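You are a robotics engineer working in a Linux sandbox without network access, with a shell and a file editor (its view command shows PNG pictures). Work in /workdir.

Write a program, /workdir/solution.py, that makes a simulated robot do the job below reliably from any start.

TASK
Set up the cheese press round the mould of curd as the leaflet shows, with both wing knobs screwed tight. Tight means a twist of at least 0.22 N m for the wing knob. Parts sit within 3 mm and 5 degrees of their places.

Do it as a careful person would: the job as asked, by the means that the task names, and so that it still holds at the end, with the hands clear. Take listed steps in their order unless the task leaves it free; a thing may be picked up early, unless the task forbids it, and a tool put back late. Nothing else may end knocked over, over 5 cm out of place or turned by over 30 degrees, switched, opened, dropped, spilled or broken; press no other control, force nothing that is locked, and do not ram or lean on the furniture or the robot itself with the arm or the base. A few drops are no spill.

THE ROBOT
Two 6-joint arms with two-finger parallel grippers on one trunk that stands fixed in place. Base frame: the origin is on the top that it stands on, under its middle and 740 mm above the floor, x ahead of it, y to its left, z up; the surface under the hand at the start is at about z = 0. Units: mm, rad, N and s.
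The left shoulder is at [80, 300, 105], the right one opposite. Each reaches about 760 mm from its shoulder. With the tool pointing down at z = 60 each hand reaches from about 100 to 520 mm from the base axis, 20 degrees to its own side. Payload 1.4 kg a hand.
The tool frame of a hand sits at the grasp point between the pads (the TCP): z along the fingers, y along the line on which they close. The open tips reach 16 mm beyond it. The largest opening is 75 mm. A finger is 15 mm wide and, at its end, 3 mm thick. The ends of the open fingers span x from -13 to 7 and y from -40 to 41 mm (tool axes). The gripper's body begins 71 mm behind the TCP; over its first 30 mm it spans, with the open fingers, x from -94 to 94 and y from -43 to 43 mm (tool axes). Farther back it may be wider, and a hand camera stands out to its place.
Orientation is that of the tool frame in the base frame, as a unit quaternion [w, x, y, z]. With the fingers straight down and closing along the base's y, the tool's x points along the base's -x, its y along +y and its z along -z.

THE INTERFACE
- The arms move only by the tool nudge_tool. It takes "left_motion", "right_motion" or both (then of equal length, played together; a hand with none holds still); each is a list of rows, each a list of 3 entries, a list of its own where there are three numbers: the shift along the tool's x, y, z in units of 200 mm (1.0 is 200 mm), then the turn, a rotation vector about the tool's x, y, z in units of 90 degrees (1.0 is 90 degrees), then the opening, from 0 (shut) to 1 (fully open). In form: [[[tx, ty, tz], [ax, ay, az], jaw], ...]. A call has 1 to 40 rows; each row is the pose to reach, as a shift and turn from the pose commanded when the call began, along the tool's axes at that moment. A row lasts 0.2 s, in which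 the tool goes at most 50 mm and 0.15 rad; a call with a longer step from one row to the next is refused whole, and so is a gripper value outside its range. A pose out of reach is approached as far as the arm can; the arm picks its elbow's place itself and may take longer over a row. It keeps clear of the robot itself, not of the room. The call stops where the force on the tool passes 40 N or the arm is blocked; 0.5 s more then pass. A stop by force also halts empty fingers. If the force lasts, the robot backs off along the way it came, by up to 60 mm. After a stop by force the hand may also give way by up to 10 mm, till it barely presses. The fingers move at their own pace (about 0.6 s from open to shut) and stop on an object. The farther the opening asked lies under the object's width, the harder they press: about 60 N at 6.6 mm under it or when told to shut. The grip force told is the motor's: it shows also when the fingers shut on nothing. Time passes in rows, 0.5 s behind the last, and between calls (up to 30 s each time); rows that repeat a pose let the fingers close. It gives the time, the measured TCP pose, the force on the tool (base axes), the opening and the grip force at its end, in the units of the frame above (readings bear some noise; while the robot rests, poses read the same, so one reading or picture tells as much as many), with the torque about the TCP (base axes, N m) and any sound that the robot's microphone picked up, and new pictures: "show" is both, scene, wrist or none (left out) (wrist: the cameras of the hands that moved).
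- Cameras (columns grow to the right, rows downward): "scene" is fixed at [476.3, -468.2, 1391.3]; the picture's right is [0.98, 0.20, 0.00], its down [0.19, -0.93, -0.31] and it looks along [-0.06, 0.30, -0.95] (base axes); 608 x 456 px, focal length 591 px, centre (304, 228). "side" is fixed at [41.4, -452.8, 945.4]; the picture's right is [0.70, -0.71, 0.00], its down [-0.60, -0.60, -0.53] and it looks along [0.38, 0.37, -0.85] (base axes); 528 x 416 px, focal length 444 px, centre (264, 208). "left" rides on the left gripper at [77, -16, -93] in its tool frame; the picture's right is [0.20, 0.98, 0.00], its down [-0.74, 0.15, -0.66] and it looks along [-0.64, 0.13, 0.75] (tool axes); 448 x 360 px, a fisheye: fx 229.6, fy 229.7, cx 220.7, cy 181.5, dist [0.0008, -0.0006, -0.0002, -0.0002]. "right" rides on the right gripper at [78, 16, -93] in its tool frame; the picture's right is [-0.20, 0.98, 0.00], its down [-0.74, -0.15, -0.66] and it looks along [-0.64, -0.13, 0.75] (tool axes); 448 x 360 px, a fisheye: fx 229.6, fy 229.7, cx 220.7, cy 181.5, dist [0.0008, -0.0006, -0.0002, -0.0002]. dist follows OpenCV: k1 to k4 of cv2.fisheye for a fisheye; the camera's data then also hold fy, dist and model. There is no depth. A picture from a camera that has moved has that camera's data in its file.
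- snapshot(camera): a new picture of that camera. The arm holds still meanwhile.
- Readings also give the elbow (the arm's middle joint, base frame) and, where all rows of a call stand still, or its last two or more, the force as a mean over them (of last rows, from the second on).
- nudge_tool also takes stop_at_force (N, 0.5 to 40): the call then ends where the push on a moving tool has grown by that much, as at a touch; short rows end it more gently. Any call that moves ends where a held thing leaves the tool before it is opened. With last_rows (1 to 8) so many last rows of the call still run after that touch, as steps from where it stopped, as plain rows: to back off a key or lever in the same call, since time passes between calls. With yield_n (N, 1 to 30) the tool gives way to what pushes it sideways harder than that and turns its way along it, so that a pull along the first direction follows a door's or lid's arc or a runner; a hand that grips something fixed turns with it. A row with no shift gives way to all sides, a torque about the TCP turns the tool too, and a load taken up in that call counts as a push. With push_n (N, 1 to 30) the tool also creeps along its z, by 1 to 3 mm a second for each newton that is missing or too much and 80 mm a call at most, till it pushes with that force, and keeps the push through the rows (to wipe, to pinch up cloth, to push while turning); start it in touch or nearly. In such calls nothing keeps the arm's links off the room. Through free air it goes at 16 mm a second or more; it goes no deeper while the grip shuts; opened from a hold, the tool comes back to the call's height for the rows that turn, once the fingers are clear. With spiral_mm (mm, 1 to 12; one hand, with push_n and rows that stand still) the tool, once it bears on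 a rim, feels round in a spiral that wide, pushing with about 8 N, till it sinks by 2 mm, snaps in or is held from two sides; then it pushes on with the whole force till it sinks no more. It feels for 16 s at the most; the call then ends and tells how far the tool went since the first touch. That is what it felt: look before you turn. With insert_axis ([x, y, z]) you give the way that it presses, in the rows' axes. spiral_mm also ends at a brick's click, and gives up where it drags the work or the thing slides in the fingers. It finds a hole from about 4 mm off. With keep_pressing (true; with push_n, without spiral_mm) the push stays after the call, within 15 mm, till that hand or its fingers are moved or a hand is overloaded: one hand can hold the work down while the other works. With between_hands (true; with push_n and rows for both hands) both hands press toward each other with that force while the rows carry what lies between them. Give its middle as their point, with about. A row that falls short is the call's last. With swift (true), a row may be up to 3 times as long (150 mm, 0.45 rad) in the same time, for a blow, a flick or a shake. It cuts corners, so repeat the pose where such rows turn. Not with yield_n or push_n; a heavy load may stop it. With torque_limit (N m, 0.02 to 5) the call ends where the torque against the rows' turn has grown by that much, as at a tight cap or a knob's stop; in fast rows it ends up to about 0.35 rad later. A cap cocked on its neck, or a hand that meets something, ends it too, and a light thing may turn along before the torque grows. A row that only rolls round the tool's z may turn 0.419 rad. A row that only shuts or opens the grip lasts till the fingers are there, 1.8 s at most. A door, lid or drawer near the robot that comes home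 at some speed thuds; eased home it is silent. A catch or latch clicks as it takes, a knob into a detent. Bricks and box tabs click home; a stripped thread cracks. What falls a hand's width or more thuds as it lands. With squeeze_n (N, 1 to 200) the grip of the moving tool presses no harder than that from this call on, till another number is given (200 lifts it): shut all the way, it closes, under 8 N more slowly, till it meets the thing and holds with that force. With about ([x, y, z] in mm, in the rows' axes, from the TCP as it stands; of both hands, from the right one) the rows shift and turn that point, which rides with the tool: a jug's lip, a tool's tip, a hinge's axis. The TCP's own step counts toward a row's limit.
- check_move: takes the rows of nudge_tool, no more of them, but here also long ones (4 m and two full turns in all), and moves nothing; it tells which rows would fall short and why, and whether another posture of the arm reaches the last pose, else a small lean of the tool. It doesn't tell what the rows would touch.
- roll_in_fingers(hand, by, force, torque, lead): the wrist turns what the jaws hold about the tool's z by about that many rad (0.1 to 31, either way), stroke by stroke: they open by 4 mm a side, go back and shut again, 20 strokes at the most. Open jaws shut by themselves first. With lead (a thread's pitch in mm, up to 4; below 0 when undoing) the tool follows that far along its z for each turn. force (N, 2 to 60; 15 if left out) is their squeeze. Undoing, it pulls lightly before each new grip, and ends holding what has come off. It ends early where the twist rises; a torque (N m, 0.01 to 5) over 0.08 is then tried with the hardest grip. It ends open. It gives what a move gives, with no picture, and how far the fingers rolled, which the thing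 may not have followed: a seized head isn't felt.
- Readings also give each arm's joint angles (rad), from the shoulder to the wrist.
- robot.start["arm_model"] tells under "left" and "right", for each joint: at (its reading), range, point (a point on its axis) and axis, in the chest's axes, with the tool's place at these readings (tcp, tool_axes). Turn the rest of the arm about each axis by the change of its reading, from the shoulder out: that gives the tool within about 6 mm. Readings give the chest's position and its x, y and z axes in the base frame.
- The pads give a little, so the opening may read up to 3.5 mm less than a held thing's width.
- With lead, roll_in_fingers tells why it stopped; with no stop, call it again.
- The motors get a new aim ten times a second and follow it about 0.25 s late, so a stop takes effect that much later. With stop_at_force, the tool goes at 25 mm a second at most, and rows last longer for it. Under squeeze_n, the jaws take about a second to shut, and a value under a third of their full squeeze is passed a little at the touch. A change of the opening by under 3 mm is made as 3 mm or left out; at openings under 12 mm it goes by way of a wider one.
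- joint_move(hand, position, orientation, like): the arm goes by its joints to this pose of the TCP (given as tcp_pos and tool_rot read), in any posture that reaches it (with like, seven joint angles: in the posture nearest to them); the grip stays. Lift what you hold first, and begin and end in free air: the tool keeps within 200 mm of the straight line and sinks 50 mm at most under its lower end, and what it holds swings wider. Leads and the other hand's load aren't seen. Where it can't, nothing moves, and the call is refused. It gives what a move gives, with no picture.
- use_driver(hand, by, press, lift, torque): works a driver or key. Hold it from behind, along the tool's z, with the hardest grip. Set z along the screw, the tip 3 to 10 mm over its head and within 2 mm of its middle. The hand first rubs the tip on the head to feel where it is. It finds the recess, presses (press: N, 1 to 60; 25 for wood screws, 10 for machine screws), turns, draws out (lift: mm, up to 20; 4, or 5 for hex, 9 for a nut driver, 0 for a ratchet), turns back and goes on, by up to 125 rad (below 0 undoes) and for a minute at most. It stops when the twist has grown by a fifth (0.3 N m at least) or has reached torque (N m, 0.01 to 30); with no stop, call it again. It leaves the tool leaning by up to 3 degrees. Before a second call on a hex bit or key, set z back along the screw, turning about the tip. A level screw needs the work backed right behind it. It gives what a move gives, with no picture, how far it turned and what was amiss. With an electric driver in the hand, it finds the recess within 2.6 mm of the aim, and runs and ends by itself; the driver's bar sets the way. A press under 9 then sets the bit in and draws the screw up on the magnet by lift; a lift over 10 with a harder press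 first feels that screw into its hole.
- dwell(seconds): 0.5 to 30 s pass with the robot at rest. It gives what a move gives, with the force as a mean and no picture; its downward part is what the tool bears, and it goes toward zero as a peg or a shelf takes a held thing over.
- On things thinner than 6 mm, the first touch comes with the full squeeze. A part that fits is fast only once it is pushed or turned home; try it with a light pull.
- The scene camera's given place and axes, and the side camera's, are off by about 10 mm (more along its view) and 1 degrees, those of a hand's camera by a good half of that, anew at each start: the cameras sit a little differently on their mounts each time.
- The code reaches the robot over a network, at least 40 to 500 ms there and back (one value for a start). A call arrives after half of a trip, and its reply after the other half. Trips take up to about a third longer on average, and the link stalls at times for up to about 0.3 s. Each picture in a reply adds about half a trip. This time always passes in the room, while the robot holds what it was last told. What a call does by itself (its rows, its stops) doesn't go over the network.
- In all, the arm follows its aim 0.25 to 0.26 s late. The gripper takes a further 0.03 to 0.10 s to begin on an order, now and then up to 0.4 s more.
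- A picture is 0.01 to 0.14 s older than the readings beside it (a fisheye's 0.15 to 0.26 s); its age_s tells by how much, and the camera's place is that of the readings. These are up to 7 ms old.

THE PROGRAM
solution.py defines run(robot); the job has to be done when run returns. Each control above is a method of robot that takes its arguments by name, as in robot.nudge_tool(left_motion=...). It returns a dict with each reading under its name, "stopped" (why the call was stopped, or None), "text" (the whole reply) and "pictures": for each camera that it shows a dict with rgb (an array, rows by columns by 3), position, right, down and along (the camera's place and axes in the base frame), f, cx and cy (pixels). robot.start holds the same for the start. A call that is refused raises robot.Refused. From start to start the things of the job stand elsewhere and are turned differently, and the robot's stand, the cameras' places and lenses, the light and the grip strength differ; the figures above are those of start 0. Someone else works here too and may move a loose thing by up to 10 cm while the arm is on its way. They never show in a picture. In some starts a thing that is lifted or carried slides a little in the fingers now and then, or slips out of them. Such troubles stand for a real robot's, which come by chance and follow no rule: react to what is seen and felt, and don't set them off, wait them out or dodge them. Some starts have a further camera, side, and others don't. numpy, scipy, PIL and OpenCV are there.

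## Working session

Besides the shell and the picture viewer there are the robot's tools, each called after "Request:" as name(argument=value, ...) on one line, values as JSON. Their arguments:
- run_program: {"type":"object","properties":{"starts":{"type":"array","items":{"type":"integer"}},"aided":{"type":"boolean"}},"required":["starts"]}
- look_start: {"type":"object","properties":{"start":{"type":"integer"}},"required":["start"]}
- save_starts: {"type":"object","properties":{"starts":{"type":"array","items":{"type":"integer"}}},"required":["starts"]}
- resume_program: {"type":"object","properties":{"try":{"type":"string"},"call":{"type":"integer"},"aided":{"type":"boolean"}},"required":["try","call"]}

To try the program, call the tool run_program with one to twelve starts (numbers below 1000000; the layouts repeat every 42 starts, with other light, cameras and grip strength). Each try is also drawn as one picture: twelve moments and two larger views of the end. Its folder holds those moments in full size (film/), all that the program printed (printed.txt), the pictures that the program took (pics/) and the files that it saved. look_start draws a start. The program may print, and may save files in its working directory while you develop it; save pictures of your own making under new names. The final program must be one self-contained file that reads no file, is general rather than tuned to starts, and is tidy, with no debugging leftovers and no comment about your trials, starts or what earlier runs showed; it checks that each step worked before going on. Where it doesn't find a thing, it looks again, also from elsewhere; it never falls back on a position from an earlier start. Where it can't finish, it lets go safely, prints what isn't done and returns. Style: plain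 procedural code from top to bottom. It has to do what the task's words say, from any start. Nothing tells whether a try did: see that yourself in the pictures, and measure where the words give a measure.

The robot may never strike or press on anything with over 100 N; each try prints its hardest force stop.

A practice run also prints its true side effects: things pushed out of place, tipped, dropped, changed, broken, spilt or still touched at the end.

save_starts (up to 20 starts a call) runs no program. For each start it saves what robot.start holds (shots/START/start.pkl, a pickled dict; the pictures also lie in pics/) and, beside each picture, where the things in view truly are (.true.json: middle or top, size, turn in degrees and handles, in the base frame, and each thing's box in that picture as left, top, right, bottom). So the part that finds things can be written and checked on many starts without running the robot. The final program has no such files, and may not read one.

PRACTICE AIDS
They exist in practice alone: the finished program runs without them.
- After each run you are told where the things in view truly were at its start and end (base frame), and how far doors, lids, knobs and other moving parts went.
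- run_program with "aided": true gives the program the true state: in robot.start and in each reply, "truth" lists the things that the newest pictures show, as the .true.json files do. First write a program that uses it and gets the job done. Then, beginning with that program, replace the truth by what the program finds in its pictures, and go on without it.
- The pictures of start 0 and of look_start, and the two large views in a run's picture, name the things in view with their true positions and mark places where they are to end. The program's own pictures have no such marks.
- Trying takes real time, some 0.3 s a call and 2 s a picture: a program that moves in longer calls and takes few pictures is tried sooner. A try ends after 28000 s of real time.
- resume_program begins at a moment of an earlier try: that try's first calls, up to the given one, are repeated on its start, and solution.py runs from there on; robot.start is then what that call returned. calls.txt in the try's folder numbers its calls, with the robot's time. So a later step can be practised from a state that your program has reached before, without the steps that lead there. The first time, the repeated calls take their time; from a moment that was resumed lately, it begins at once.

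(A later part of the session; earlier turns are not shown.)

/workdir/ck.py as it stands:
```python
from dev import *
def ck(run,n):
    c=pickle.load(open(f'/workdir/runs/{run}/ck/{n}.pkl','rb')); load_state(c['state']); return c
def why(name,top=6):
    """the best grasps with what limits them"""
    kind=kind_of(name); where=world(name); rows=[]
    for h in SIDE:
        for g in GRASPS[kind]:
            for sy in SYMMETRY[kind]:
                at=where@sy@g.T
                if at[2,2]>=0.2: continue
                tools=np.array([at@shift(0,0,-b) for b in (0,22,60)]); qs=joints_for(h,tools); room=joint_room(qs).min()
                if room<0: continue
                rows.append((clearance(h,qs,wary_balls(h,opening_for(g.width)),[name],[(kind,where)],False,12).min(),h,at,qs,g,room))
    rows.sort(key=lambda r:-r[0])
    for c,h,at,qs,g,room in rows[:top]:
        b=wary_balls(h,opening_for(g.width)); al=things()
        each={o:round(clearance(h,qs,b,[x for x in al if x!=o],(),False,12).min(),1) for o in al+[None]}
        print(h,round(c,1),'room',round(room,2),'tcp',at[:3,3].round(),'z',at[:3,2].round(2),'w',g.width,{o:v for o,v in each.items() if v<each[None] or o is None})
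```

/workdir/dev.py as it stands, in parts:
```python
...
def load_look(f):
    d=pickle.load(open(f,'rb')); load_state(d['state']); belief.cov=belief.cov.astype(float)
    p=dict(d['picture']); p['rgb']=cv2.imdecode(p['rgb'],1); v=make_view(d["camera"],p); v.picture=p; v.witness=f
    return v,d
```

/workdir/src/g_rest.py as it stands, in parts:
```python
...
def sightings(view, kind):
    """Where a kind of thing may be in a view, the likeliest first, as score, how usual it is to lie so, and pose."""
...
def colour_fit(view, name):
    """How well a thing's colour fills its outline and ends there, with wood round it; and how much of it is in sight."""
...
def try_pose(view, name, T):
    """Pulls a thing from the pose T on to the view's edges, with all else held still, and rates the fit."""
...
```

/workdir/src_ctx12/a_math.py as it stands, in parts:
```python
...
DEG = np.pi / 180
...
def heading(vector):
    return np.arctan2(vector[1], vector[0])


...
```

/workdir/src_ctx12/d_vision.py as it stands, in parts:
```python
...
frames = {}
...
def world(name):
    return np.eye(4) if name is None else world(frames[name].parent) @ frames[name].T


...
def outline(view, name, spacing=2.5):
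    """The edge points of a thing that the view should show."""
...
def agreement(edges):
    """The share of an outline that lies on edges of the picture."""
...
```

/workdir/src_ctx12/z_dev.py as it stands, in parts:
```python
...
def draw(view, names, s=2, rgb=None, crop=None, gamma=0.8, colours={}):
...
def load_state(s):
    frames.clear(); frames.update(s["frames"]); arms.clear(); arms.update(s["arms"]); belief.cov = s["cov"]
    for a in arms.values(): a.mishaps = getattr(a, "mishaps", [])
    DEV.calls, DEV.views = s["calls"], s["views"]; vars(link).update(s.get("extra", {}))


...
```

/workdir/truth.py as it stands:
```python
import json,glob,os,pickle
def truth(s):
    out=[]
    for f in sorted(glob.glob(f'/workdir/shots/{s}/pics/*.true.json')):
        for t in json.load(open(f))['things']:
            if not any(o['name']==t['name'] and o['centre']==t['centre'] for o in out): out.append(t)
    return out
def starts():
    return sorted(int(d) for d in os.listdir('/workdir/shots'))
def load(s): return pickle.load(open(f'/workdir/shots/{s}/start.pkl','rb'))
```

View /workdir/v/a.png

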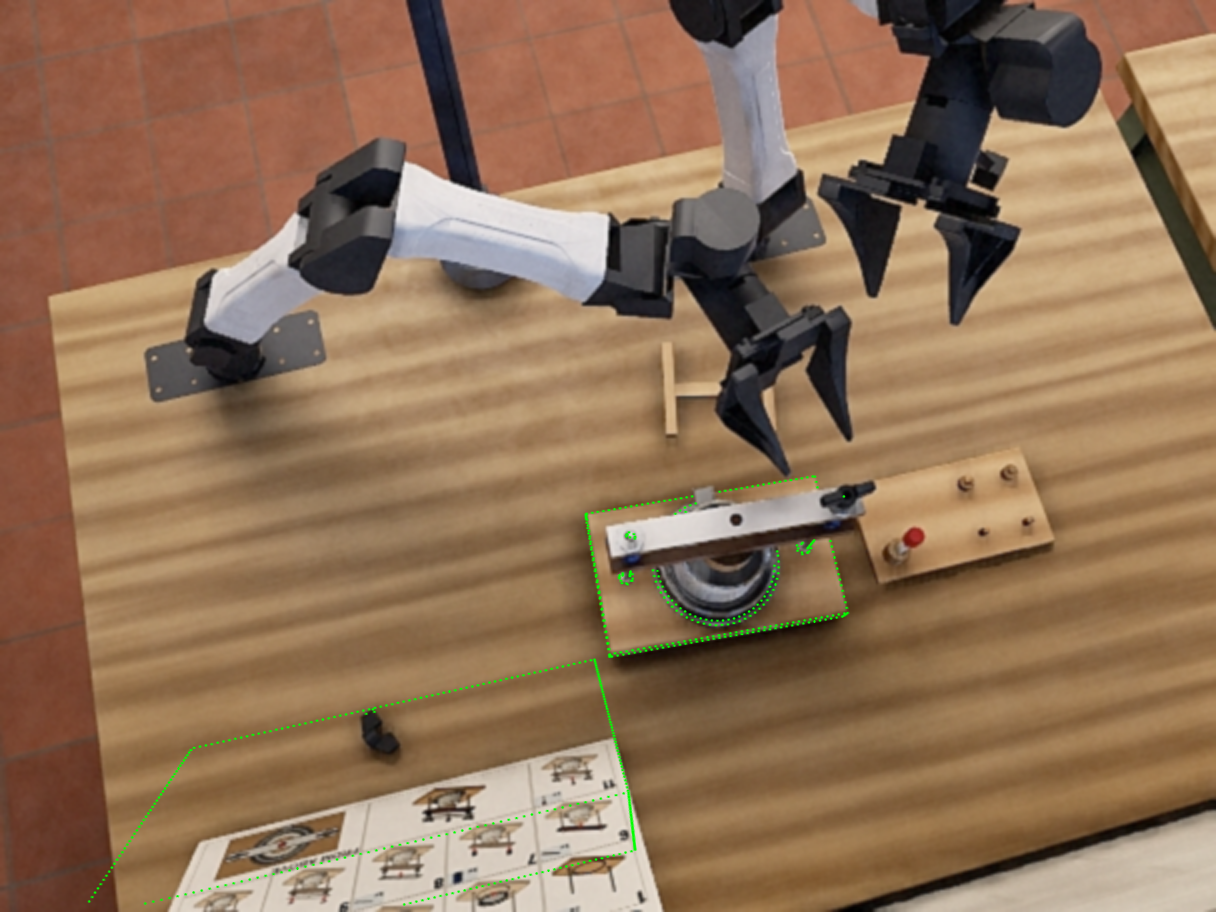

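```bash
cd /workdir && cat src/g_rest.py; grep -l leaflet t*.py
```

```text
# ---------------------------------------------------------------- how the things may lie

ROUND = ("mould", "follower", "block", "spring", "washer", "pin")
TWO_ENDED = ("base", "wooden_bar", "metal_bar")
LEVELS = dict(wooden_bar=(0, 14), metal_bar=(14, 0), spring=(0, 9.7, 30), washer=(20, 9.7, 0, 30), pin=(9.7, 0, 30), knob=(0, 9.7, 30))
STOPOVER_SUPPORT = dict(wooden_bar="block", spring="wooden_bar", metal_bar="wooden_bar")


def kind_of(name):
    return name.split()[0]


def resting(kind, R):
    """The pose of a part that lies on the top turned so, with its middle over the origin."""
    shape = MODELS[kind]
    return pose(R, (*-(R @ shape.middle)[:2] * (abs(R[2, 2]) < 0.9), -(shape.corners @ R[2]).min()))


RESTING = {kind: [resting(kind, np.eye(3))] for kind in MODELS}
for lying in ("spring", "pin", "knob"):
    RESTING[lying].append(resting(lying, rx(np.pi / 2)))


def middle_of(name):
    return apply(world(name), MODELS[kind_of(name)].middle)


def foot_height(name):
    return apply(world(name), MODELS[kind_of(name)].corners)[:, 2].min()


def spins(name):
    """Whether a thing looks the same however it is turned round the upright."""
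    return kind_of(name) in ROUND and abs(world(name)[2, 2]) > 0.9


# ---------------------------------------------------------------- finding things anywhere in a picture
# Each way that a thing may lie gives a stencil of level edges and coloured spots, which is slid and turned over a plan of the top.

WOOD, WHITE = (0.28, -0.12, -0.06, 0.2, 0.14, 0.07), (0.63, -0.68, -0.27, 0.27, 0.13, 0.06)
COLOURS = dict(  # brightness, red over blue and red over green, in logarithms and against the top's; then their spreads
    top=(0, 0, 0, 0.25, 0.11, 0.055), base=WOOD, board=WOOD, block=WOOD, follower=WHITE, metal_bar=WHITE, washer=WHITE,
    dish=(0.3, -0.72, -0.28, 0.4, 0.2, 0.08), mould=(0.3, -0.53, -0.22, 0.4, 0.15, 0.06), leaflet=(0.47, -0.52, -0.21, 0.25, 0.1, 0.05),
    pin=(-0.36, 0.42, 0.76, 0.35, 0.4, 0.3), spring=(-0.2, -1.5, -0.6, 0.35, 0.4, 0.25), knob=(-1.05, -0.6, -0.2, 0.35, 0.3, 0.13))
LIKELY = dict(base=0.4, board=0.33, pin=0.35, block=0.52, washer=0.55, metal_bar=0.55)


def plan_of(view):
    """A grid over the part of the top that a view shows well, and the picture's colours against the top's."""
    if view.plan is None:
        camera, low, high, cell = world(view.camera), np.array([-30.0, -760]), np.array([760.0, 760]), 3.0
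        if view.fisheye:
            middle = (camera[:3, 3] + 0.55 * camera[2, 3] * camera[:3, 2])[:2]
            low, high, cell = np.maximum(low, middle - 380), np.minimum(high, middle + 380), 2.2
        grid = np.stack(np.meshgrid(*(np.arange(a, max(b, a + 9), cell) for a, b in zip(low, high)), [0.0], indexing="ij"), -1)[:, :, 0]
        logs = np.log(np.maximum(view.rgb, 0) + 8)
        colours = np.dstack([logs.mean(2), logs[..., 0] - logs[..., 2], logs[..., 0] - logs[..., 1]])
        pixels = project(view, apply(inv(camera), grid[::6, ::6]))
        top = colours[tuple(pixels[in_picture(view, pixels)].astype(int).T[::-1])]
        top = top[(np.abs(top[:, 1:] - (0.72, 0.3)) < (0.3, 0.13)).all(1)]
        view.plan = Record(grid=grid.astype(np.float32), cell=cell, back=inv(camera).astype(np.float32), layers={},
                           colours=colours - (np.median(top, 0) if len(top) > 50 else (4.68, 0.72, 0.3)))
    return view.plan


def colour_map(view, kind):
    """For each pixel the chance that it has the colour of a kind of thing. The wooden bar is told by its redder hue."""
    plan = plan_of(view)
    if kind not in plan.layers:
        if kind == "wooden_bar":
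            chance = expit((plan.colours @ (0.029, -0.374, 1) - 0.035) / 0.008) * expit((plan.colours[..., 1] + 0.65) / 0.05)
        else:
            mine, top = (np.exp(-0.5 * norm((plan.colours - COLOURS[k][:3]) / COLOURS[k][3:]) ** 2) for k in (kind, "top"))
            chance = mine / (mine + top + 0.03)
        plan.layers[kind] = chance.astype(np.float32)
    return plan.layers[kind]


def plan_layer(view, level, feature):
    """How much the plan, raised to a height, shows of a kind's colour or of edges in one of twelve headings."""
    plan = plan_of(view)
    if level not in plan.layers:
        local = apply(plan.back, plan.grid + np.float32([0, 0, level]))
        pixels = project(view, local).astype(np.float32)
        slopes = [np.gradient(pixels, axis=axis) for axis in (0, 1)]
        plan.layers[level] = np.where(in_picture(view, pixels)[..., None] & (local[..., 2:] > 0), pixels, -9), slopes
    if (level, feature) not in plan.layers:
        pixels, (along_x, along_y) = plan.layers[level]
        if feature in MODELS:
            layer = cv2.remap(colour_map(view, feature), pixels, None, cv2.INTER_LINEAR)
        else:
            tangent = along_x * np.float32(np.cos(feature * np.pi / 12)) + along_y * np.float32(np.sin(feature * np.pi / 12))
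            layer = cv2.dilate(map_values(view, pixels, tangent[..., ::-1] * np.float32([1, -1])), np.ones((2, 2)))
        plan.layers[level, feature] = np.pad(np.clip(60 * layer, -100, 100).astype(np.int8), 120)
    return plan.layers[level, feature]


def coloured_solids(kind):
    return MODELS[kind].solids[dict(base=slice(0, 1), dish=slice(0, 2), pin=slice(1, 2)).get(kind, slice(None))]


def upper_spots(kind, T):
    """Points spread over the coloured upper side of a thing that lies at the pose T."""
    solids = coloured_solids(kind)
    corners = apply(T, np.vstack([solid.corners for solid in solids]))
    low, high = corners.min(0), corners.max(0)
    axes = [np.linspace(a, b, 12)[1:-1] for a, b in zip(low[:2], high[:2])] + [np.arange(high[2], low[2], -1.5)]
    columns = np.stack(np.meshgrid(*axes, indexing="ij"), -1).reshape(100, -1, 3)
    inside = np.min([solid_distance(solid, apply(inv(T), columns)) for solid in solids], 0) < -1
    return columns[np.arange(100), inside.argmax(1)][inside.any(1)]


def stencil(kind, T):
    """The level edges, as points and headings, and the coloured spots that a thing at the pose T shows from above."""
    eye = apply(inv(T), 3000 * UP)
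    points, directions, weights = model_edges(kind, eye, 1.0, 0)
    keep = (np.abs(directions @ T[2, :3]) < 0.3) & (weights > 0.4)
    for solid in MODELS[kind].solids:
        keep &= length_inside(solid, eye, points) < 1.5
    keep = np.flatnonzero(keep)[np.linspace(0, keep.sum() - 1, 70).astype(int)]
    spots = upper_spots(kind, T)
    return apply(T, points[keep]), heading((directions[keep] @ T[:3, :3].T).T), spots[np.linspace(0, len(spots) - 1, 25).astype(int)]


def ways_to_lie(kind):
    """The poses in which a kind of thing is sought, the usual one first."""
    ways = [shift(0, 0, level) @ T for T in RESTING[kind] for level in LEVELS.get(kind, (0,))[:3 if kind == "washer" else 1 + kind.endswith("bar")]]
    others = dict(knob=[rx(np.pi)], wooden_bar=[rx(-30 * DEG), rx(30 * DEG)]).get(kind, [])
    ways = (ways[::-1] if kind == "knob" else ways) + [resting(kind, R) for R in others]
    tops = [world(name)[2, 3] + HEIGHT[name] for name in ("block", "wooden_bar", "metal_bar") if name in things() and frames[name].parent]
    if tops and kind in LEVELS:
        ways += [shift(0, 0, level) @ T for level in (tops[-1], PLATE_TOP)[:2 - kind.endswith("bar")] for T in RESTING[kind]]
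    return ways


def sightings(view, kind):
    """Where a kind of thing may be in a view, the likeliest first, as score, how usual it is to lie so, and pose."""
    plan, found = plan_of(view), []
    rows, columns = plan.grid.shape[:2]
    for way, T in enumerate(ways_to_lie(kind)):
        points, headings, spots = stencil(kind, T)
        period = 0 if kind in (*ROUND, "dish") and abs(T[2, 2]) > 0.9 else np.pi if kind in TWO_ENDED or kind == "spring" else 2 * np.pi
        reach = min(norm(points[:, :2]).max(), 120)
        yaws = np.linspace(0, period, int(period * reach / (2.5 * plan.cell)) + 1, endpoint=False)
        if kind == "leaflet":
            yaws = yaws[np.abs(wrap(yaws + np.pi / 2)) < 35 * DEG]
        best, best_yaw = np.full((rows, columns), -999, np.int16), np.zeros((rows, columns))
        for yaw in yaws:
            features = [*np.round((headings + yaw) * 12 / np.pi).astype(int) % 12] + [kind] * len(spots)
            score = np.zeros((rows, columns), np.int16)
            for (x, y, z), feature in zip(np.vstack([points, spots]) @ rz(yaw).T, features):
                step = 4 if z - T[2, 3] < 90 and kind != "leaflet" else 24
                i, j = round(x / plan.cell) + 120, round(y / plan.cell) + 120
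                score += plan_layer(view, step * round(z / step), feature)[i:i + rows, j:j + columns]
            best_yaw[score > best] = yaw
            best = np.maximum(best, score)
        for _ in range(12):
            at = np.unravel_index(best.argmax(), best.shape)
            found.append((best[at] / 60 / len(features), 1 if way == 0 else 0.7 if kind == "pin" else 0.88, shift(*plan.grid[at]) @ pose(rz(best_yaw[at])) @ T))
            best[norm(plan.grid - plan.grid[at]) < min(MODELS[kind].radius, 30)] = -999
    return sorted(found, key=lambda item: -item[0] * item[1] ** 0.5)


def colour_fit(view, name):
    """How well a thing's colour fills its outline and ends there, with wood round it; and how much of it is in sight."""
    kind, T, camera = kind_of(name), world(name), world(view.camera)
    eye, solids, height = camera[:3, 3], coloured_solids(kind), np.median(upper_spots(kind, T)[:, 2])
    rays = apply(T, np.vstack([solid.corners for solid in solids])) - eye
    if rays[:, 2].max() > -20:
        return 0.0, 0.0
    shadow = eye + rays * (height - eye[2]) / rays[:, 2:]
    pixel = norm(shadow.mean(0) - eye) / view.f
    steps = np.linspace(-1, 1, 48) * (0.6 * np.ptp(shadow, axis=0).max() + 5 * pixel)
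    points = np.stack(np.meshgrid(steps, steps, [0.0]), -1).reshape(-1, 3) + (shadow.min(0) + shadow.max(0)) / 2
    floor = apply(inv(T), eye + (points - eye) * eye[2] / (eye[2] - height))
    inside = np.any([length_inside(solid, apply(inv(T), eye), floor) > 0 for solid in solids], 0)
    away = cv2.distanceTransform(np.uint8(~inside).reshape(48, 48), cv2.DIST_L2, 3).ravel() - 2 * pixel / (steps[1] - steps[0])
    pixels = project(view, apply(inv(camera), points))
    clear = in_picture(view, pixels) & ~hidden(eye, points, [name])
    within, around = (tuple(pixels[clear & part].round().astype(int).T[::-1]) for part in (inside, (away > 0.5) & (away < 5)))
    if min(len(within[0]), len(around[0])) < 10:
        return 0.0, 0.0
    own, wood = colour_map(view, kind), np.abs(plan_of(view).colours[around][:, 1:] - (-0.08, -0.03)) < (0.35, 0.16)
    contrast = (own[within].mean() - 0.8 * own[around].mean()) / dict(base=0.4, board=0.4, block=0.4, leaflet=0.4, wooden_bar=0.85).get(kind, 0.7)
    view.last = (own[within].mean(), own[around].mean(), wood.all(1).mean(), clear[inside].mean())  #D
    woody = 1 if foot_height(name) > 25 else wood.all(1).mean() / (0.3 if kind == "leaflet" else 0.55)
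    return min(contrast, 1.1) * min(woody, 1), clear[inside].mean()


def is_free(view, name):
    """Whether a thing stands on something, clear of the robot's feet and of the other things, and isn't its twin seen once more."""
    eye, points = world(view.camera)[:3, 3], upper_spots(kind_of(name), world(name)) - UP
    taken = np.any([solid_distance(solid, points * [1, 1, 0] + 24 * UP) < -8 for solid in FIXTURES], 0)
    under = np.r_[middle_of(name)[:2], foot_height(name) - 3]
    borne = under[2] < 24
    for other in set(things()) - {name, "board" if kind_of(name) in ("washer", "pin") else name}:
        back, twin = inv(world(other)), kind_of(other) == kind_of(name)
        for solid in MODELS[kind_of(other)].solids:
            taken |= length_inside(solid, apply(back, eye), apply(back, 2 * points - eye)) > 0 if twin else solid_distance(solid, apply(back, points)) < 0
            borne |= solid_distance(solid, apply(back, under[None]))[0] < 5
    return borne and taken.mean() < 0.25


def may_lean(name):
    """Allows for a bar lying aslant, and for a knob on its side having rolled on to a wing tip."""
    turns_of, on_edge = frames[name].block[3:], abs(world(name)[2, 1]) > 0.2
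    if name.endswith("bar"):
        belief.cov[turns_of, turns_of] += np.radians([2.0 * on_edge, 1.5, 0]) ** 2
    elif kind_of(name) == "knob":
        belief.cov[turns_of, turns_of] += np.radians([0, 0, 7.0 * on_edge]) ** 2


def suppose(name, T):
    """Takes a thing to lie somewhere near the pose T."""
    put(name, T, (40, 5 if kind_of(name) in LEVELS else 0.3, 0, 0), None, kind_of(name))
    loosen(name, 0, 0, 0, 0 if spins(name) else 0.2)
    if name.endswith("bar"):
        may_lean(name)


def forget(name):
    put(name, np.eye(4), (0, 0, 0, 0))
    frames[name].witnesses.clear()


def try_pose(view, name, T):
    """Pulls a thing from the pose T on to the view's edges, with all else held still, and rates the fit."""
    cov, belief.cov = belief.cov, np.zeros_like(belief.cov)
    suppose(name, T)
    rating = 0.0
    if is_free(view, name) and min(colour_fit(view, name)) > 0.25:
        refine([outline(view, name)])
        colour, in_sight = colour_fit(view, name)
        rating = agreement(outline(view, name)) * colour * min(1, 0.5 + 0.7 * in_sight)
    belief.cov = cov
    return rating


def discover(view, names):
    """Seeks these missing things all over a view, and takes those that fit well."""
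    offers = []
    for kind, name in {kind_of(name): name for name in names}.items():
        tried = 0
        for score, usual, T in sightings(view, kind):
            if score > 0.2 and tried < 14:
                rating = try_pose(view, name, T)
                tried += rating > 0
                offers.append((rating * usual * MODELS[kind].radius ** 0.1, rating, kind, world(name)))
        forget(name)
    view.offers = offers  #D
    for _, rating, kind, T in sorted(offers, key=lambda offer: -offer[0]):
        name = next((name for name in names if kind_of(name) == kind and name not in things()), None)
        if name and rating > 0.8 * LIKELY.get(kind, 0.45):
            if try_pose(view, name, T) > LIKELY.get(kind, 0.45):
                suppose(name, world(name))
                frames[name].witnesses.add(view.witness)
            else:
                forget(name)
    refine([outline(view, name) for name in names if name in things()], reaches=(1.0, 0.8, 0.8))
t19.py
t20.py
t21.py
t24.py
t28.py
t31.py
t60.py
```

```bash
cd /workdir && cat > t61.py <<'E'
from ck import *
import glob,re
import truth as tr
for d in sorted(glob.glob('runs/05[13]_*'))+sorted(glob.glob('runs/04[6-9]_*'))+sorted(glob.glob('runs/050_*')):
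    s=int(d.split('start')[1]); cks=sorted(glob.glob(d+'/ck/*.pkl'),key=lambda f:int(os.path.basename(f)[:-4]))
    if not cks: continue
    c=pickle.load(open(cks[0],'rb')); load_state(c['state'])
    try: t=[x for x in tr.truth(s%42 if s%42!=18 else 60) if x['name']=='leaflet']
    except Exception as e: t=[]
    print(d[5:],s%42,'fit',round(getattr(link,'leaflet_fit',0),2),frames['leaflet'].kind,world('leaflet')[:2,3].round(),round(heading(world('leaflet')[:3,0])/DEG),frames['leaflet'].parent,[(x['centre'],x['yaw']) for x in t])
E
./py t61.py
```

```text
051_start117 33 fit 0.77 leaflet [ 616. -608.] -87 scene camera []
051_start124 40 fit 0.62 leaflet [ 663. -440.] -92 side camera []
051_start22 22 fit 0.67 leaflet [ 665. -370.] -94 scene camera [([661.0, -366.0, 133.0], -93.0)]
051_start87 3 fit 0.54 leaflet [ 640. -432.] -88 side camera []
051_start9 9 fit 0.59 leaflet [ 647. -247.] -90 scene camera [([639.0, -251.0, 133.0], -90.0)]
051_start90 6 fit 0.39 leaflet [ 588. -111.] -100 scene camera [([575.0, -197.0, 133.0], -99.0)]
051_start92 8 fit 0.5 leaflet [ 638. -261.] -98 scene camera [([641.0, -260.0, 133.0], -98.0)]
051_start94 10 fit 0.65 leaflet [ 673. -127.] -87 scene camera [([667.0, -124.0, 133.0], -89.0)]
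051_start95 11 fit 0.57 leaflet [ 655. -315.] -88 scene camera [([627.0, -318.0, 133.0], -87.0)]
051_start96 12 fit 0.39 leaflet [ 657. -209.] -93 side camera []
051_start97 13 fit 0.47 leaflet [ 666. -186.] -93 scene camera [([666.0, -190.0, 133.0], -93.0)]
051_start98 14 fit 0.53 leaflet [ 665. -189.] -90 scene camera []
053_start103 19 fit 0.5 leaflet [664. -80.] -83 scene camera [([647.0, -91.0, 133.0], -87.0)]
053_start107 23 fit 0.19 leaflet [ 582. -213.] -93 scene camera []
053_start108 24 fit 0.67 leaflet [ 632. -233.] -93 scene camera []
053_start109 25 fit 0.61 leaflet [ 633. -143.] -93 scene camera []
053_start110 26 fit 0.76 leaflet [ 607. -226.] -89 scene camera [([607.0, -216.0, 133.0], -89.0)]
053_start111 27 fit 0.63 leaflet [ 657. -176.] -93 scene camera [([654.0, -172.0, 133.0], -93.0)]
053_start113 29 fit 0.7 leaflet [678. -39.] -88 scene camera []
053_start117 33 fit 0.77 leaflet [ 616. -608.] -87 scene camera []
053_start124 40 fit 0.61 leaflet [ 664. -440.] -92 side camera []
053_start9 9 fit 0.59 leaflet [ 647. -248.] -90 scene camera [([639.0, -251.0, 133.0], -90.0)]
053_start90 6 fit 0.42 leaflet [ 593. -187.] -100 scene camera [([575.0, -197.0, 133.0], -99.0)]
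053_start92 8 fit 0.49 leaflet [ 638. -261.] -98 scene camera [([641.0, -260.0, 133.0], -98.0)]
048_start12 12 fit 0.64 leaflet [ 654. -221.] -95 side camera []
049_start0 0 fit 0.61 leaflet [ 680. -294.] -87 side camera [([662.0, -279.0, 133.0], -86.0)]
049_start1 1 fit 0.5 leaflet [ 621. -242.] -92 scene camera [([626.0, -243.0, 133.0], -91.0)]
049_start15 15 fit 0.53 leaflet [ 651. -204.] -91 scene camera []
049_start17 17 fit 0.68 leaflet [ 671. -310.] -88 scene camera []
049_start2 2 fit 0.7 leaflet [ 645. -425.] -89 side camera [([644.0, -411.0, 133.0], -89.0)]
049_start21 21 fit 0.78 leaflet [634. -80.] -92 scene camera [([627.0, -69.0, 133.0], -92.0)]
049_start28 28 fit 0.45 leaflet [ 663. -189.] -86 scene camera []
049_start34 34 fit 0.57 leaflet [ 632. -282.] -90 scene camera [([637.0, -281.0, 133.0], -92.0)]
049_start4 4 fit 0.69 leaflet [ 646. -216.] -84 side camera [([638.0, -222.0, 133.0], -84.0)]
049_start5 5 fit 0.59 leaflet [ 617. -230.] -91 scene camera [([606.0, -221.0, 133.0], -90.0)]
049_start7 7 fit 0.41 leaflet [ 614. -151.] -89 scene camera [([598.0, -156.0, 133.0], -93.0)]
049_start9 9 fit 0.59 leaflet [ 648. -247.] -90 scene camera [([639.0, -251.0, 133.0], -90.0)]
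050_start16 16 fit 0.54 leaflet [ 650. -173.] -85 scene camera [([643.0, -181.0, 133.0], -85.0)]
050_start2 2 fit 0.7 leaflet [ 635. -426.] -89 side camera [([644.0, -411.0, 133.0], -89.0)]
050_start22 22 fit 0.67 leaflet [ 666. -370.] -94 scene camera [([661.0, -366.0, 133.0], -93.0)]
050_start28 28 fit 0.45 leaflet [ 663. -189.] -86 scene camera []
050_start30 30 fit 0.68 leaflet [ 670. -383.] -86 scene camera [([664.0, -378.0, 133.0], -86.0)]
050_start34 34 fit 0.71 leaflet [ 629. -282.] -92 scene camera [([637.0, -281.0, 133.0], -92.0)]
050_start35 35 fit 0.6 leaflet [ 637. -190.] -90 side camera [([641.0, -187.0, 133.0], -90.0)]
050_start38 38 fit 0.57 leaflet [ 637. -257.] -89 side camera [([627.0, -261.0, 133.0], -89.0)]
050_start5 5 fit 0.59 leaflet [ 617. -230.] -91 scene camera [([606.0, -221.0, 133.0], -90.0)]
050_start9 9 fit 0.59 leaflet [ 647. -248.] -90 scene camera [([639.0, -251.0, 133.0], -90.0)]
```

```bash
cd /workdir && cat > t62.py <<'E'
from ck import *
import glob
run=sys.argv[1]; ims=[]
for f in sorted(glob.glob(f'runs/{run}/dbg/*.pkl'))[:int(sys.argv[2])]:
    v,d=load_look(f)
    if d['found']: continue
    keep=(world('leaflet'),frames['leaflet'].parent)
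    out=[]
    for sc,_,T in sightings(v,'leaflet')[:6]:
        r=try_pose(v,'leaflet',T); c=colour_fit(v,'leaflet')
        out.append(f"{sc:.2f} {T[:2,3].round()} r{r:.2f} ag{agreement(outline(v,'leaflet')):.2f} c{c[0]:.2f} s{c[1]:.2f} {world('leaflet')[:2,3].round()}")
    print(os.path.basename(f),'\n   '+'\n   '.join(out[:4]))
    ims.append(cv2.resize(draw(v,[],s=1),(456,342)))
ims+= [ims[0]*0]*(-len(ims)%3)
cv2.imwrite('v/a.png',np.vstack([np.hstack(ims[i:i+3]) for i in range(0,len(ims),3)]))
E
./py t62.py 053_start107 18
```

```text
001_scene.pkl 
   0.32 [594. -58.] r0.13 ag0.28 c0.48 s1.00 [594. -58.]
   0.32 [ 588. -208.] r0.21 ag0.32 c0.67 s0.89 [ 588. -211.]
   0.32 [594. -94.] r0.13 ag0.28 c0.49 s0.99 [593. -92.]
   0.32 [138. 314.] r0.00 ag0.11 c-0.07 s0.67 [138. 314.]
002_scene.pkl 
   0.32 [594. -97.] r0.13 ag0.23 c0.54 s0.99 [594. -98.]
   0.32 [594. -58.] r0.12 ag0.24 c0.49 s1.00 [595. -56.]
   0.31 [600. -25.] r0.09 ag0.22 c0.39 s1.00 [599. -24.]
   0.31 [135. 317.] r0.00 ag0.07 c-0.05 s0.65 [135. 317.]
004_side.pkl 
   0.48 [ 456. -406.] r0.00 ag0.15 c0.19 s0.30 [ 456. -406.]
   0.48 [ 438. -376.] r0.00 ag0.13 c0.15 s0.27 [ 438. -376.]
   0.47 [ 420. -343.] r0.00 ag0.11 c0.15 s0.26 [ 420. -343.]
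   0.47 [ 270. -313.] r0.12 ag0.28 c0.43 s0.92 [ 272. -323.]
006_left.pkl 
   0.23 [476. 263.] r0.00 ag0.22 c0.00 s0.00 [476. 263.]
   0.22 [467. 193.] r0.00 ag0.29 c0.00 s0.00 [467. 193.]
   0.21 [472. 230.] r0.00 ag0.28 c0.00 s0.00 [472. 230.]
   0.19 [478. 296.] r0.00 ag0.17 c0.00 s0.00 [478. 296.]
008_right.pkl 
   0.21 [ 671. -232.] r0.00 ag0.39 c0.00 s0.00 [ 671. -232.]
   0.21 [ 449. -501.] r0.00 ag0.04 c0.00 s0.00 [ 449. -501.]
   0.21 [ 471. -366.] r0.00 ag0.13 c0.00 s0.00 [ 471. -366.]
   0.21 [ 468. -399.] r0.00 ag0.08 c0.00 s0.00 [ 468. -399.]
010_scene.pkl 
   0.31 [600. -25.] r0.08 ag0.21 c0.36 s1.00 [600. -22.]
   0.31 [597. -61.] r0.10 ag0.23 c0.42 s1.00 [596. -61.]
   0.31 [594. -94.] r0.13 ag0.23 c0.56 s0.99 [594. -94.]
   0.29 [ 585. -205.] r0.14 ag0.22 c0.63 s0.96 [ 585. -209.]
012_side.pkl 
   0.51 [ 393. -559.] r0.00 ag0.12 c0.25 s0.87 [ 393. -559.]
   0.50 [ 408. -589.] r0.00 ag0.11 c0.22 s0.86 [ 408. -589.]
   0.50 [ 591. -520.] r0.05 ag0.15 c0.35 s0.73 [ 583. -505.]
   0.50 [ 282. -316.] r0.00 ag0.16 c0.21 s0.69 [ 282. -316.]
014_right.pkl 
   0.26 [ 282. -312.] r0.00 ag0.05 c0.00 s0.00 [ 282. -312.]
   0.25 [ 293. -363.] r0.00 ag0.05 c0.00 s0.00 [ 293. -363.]
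   0.25 [ 461. -228.] r0.00 ag0.12 c0.00 s0.00 [ 461. -228.]
   0.25 [ 483. -206.] r0.00 ag0.14 c0.00 s0.00 [ 483. -206.]
016_right.pkl 
   0.22 [368. -67.] r0.00 ag0.09 c0.00 s0.00 [368. -67.]
   0.21 [388. -36.] r0.00 ag0.04 c0.00 s0.00 [388. -36.]
   0.21 [340.  -7.] r0.00 ag0.15 c0.00 s0.00 [340.  -7.]
   0.21 [410.  -1.] r0.00 ag0.04 c0.00 s0.00 [410.  -1.]
018_right.pkl 
   0.12 [98. 81.] r0.00 ag0.08 c0.00 s0.00 [98. 81.]
   0.11 [84. 39.] r0.00 ag0.07 c0.00 s0.00 [84. 39.]
   0.11 [ 76. 151.] r0.00 ag0.06 c0.00 s0.00 [ 76. 151.]
   0.10 [   1. -143.] r0.00 ag0.12 c0.00 s0.00 [   1. -143.]
```

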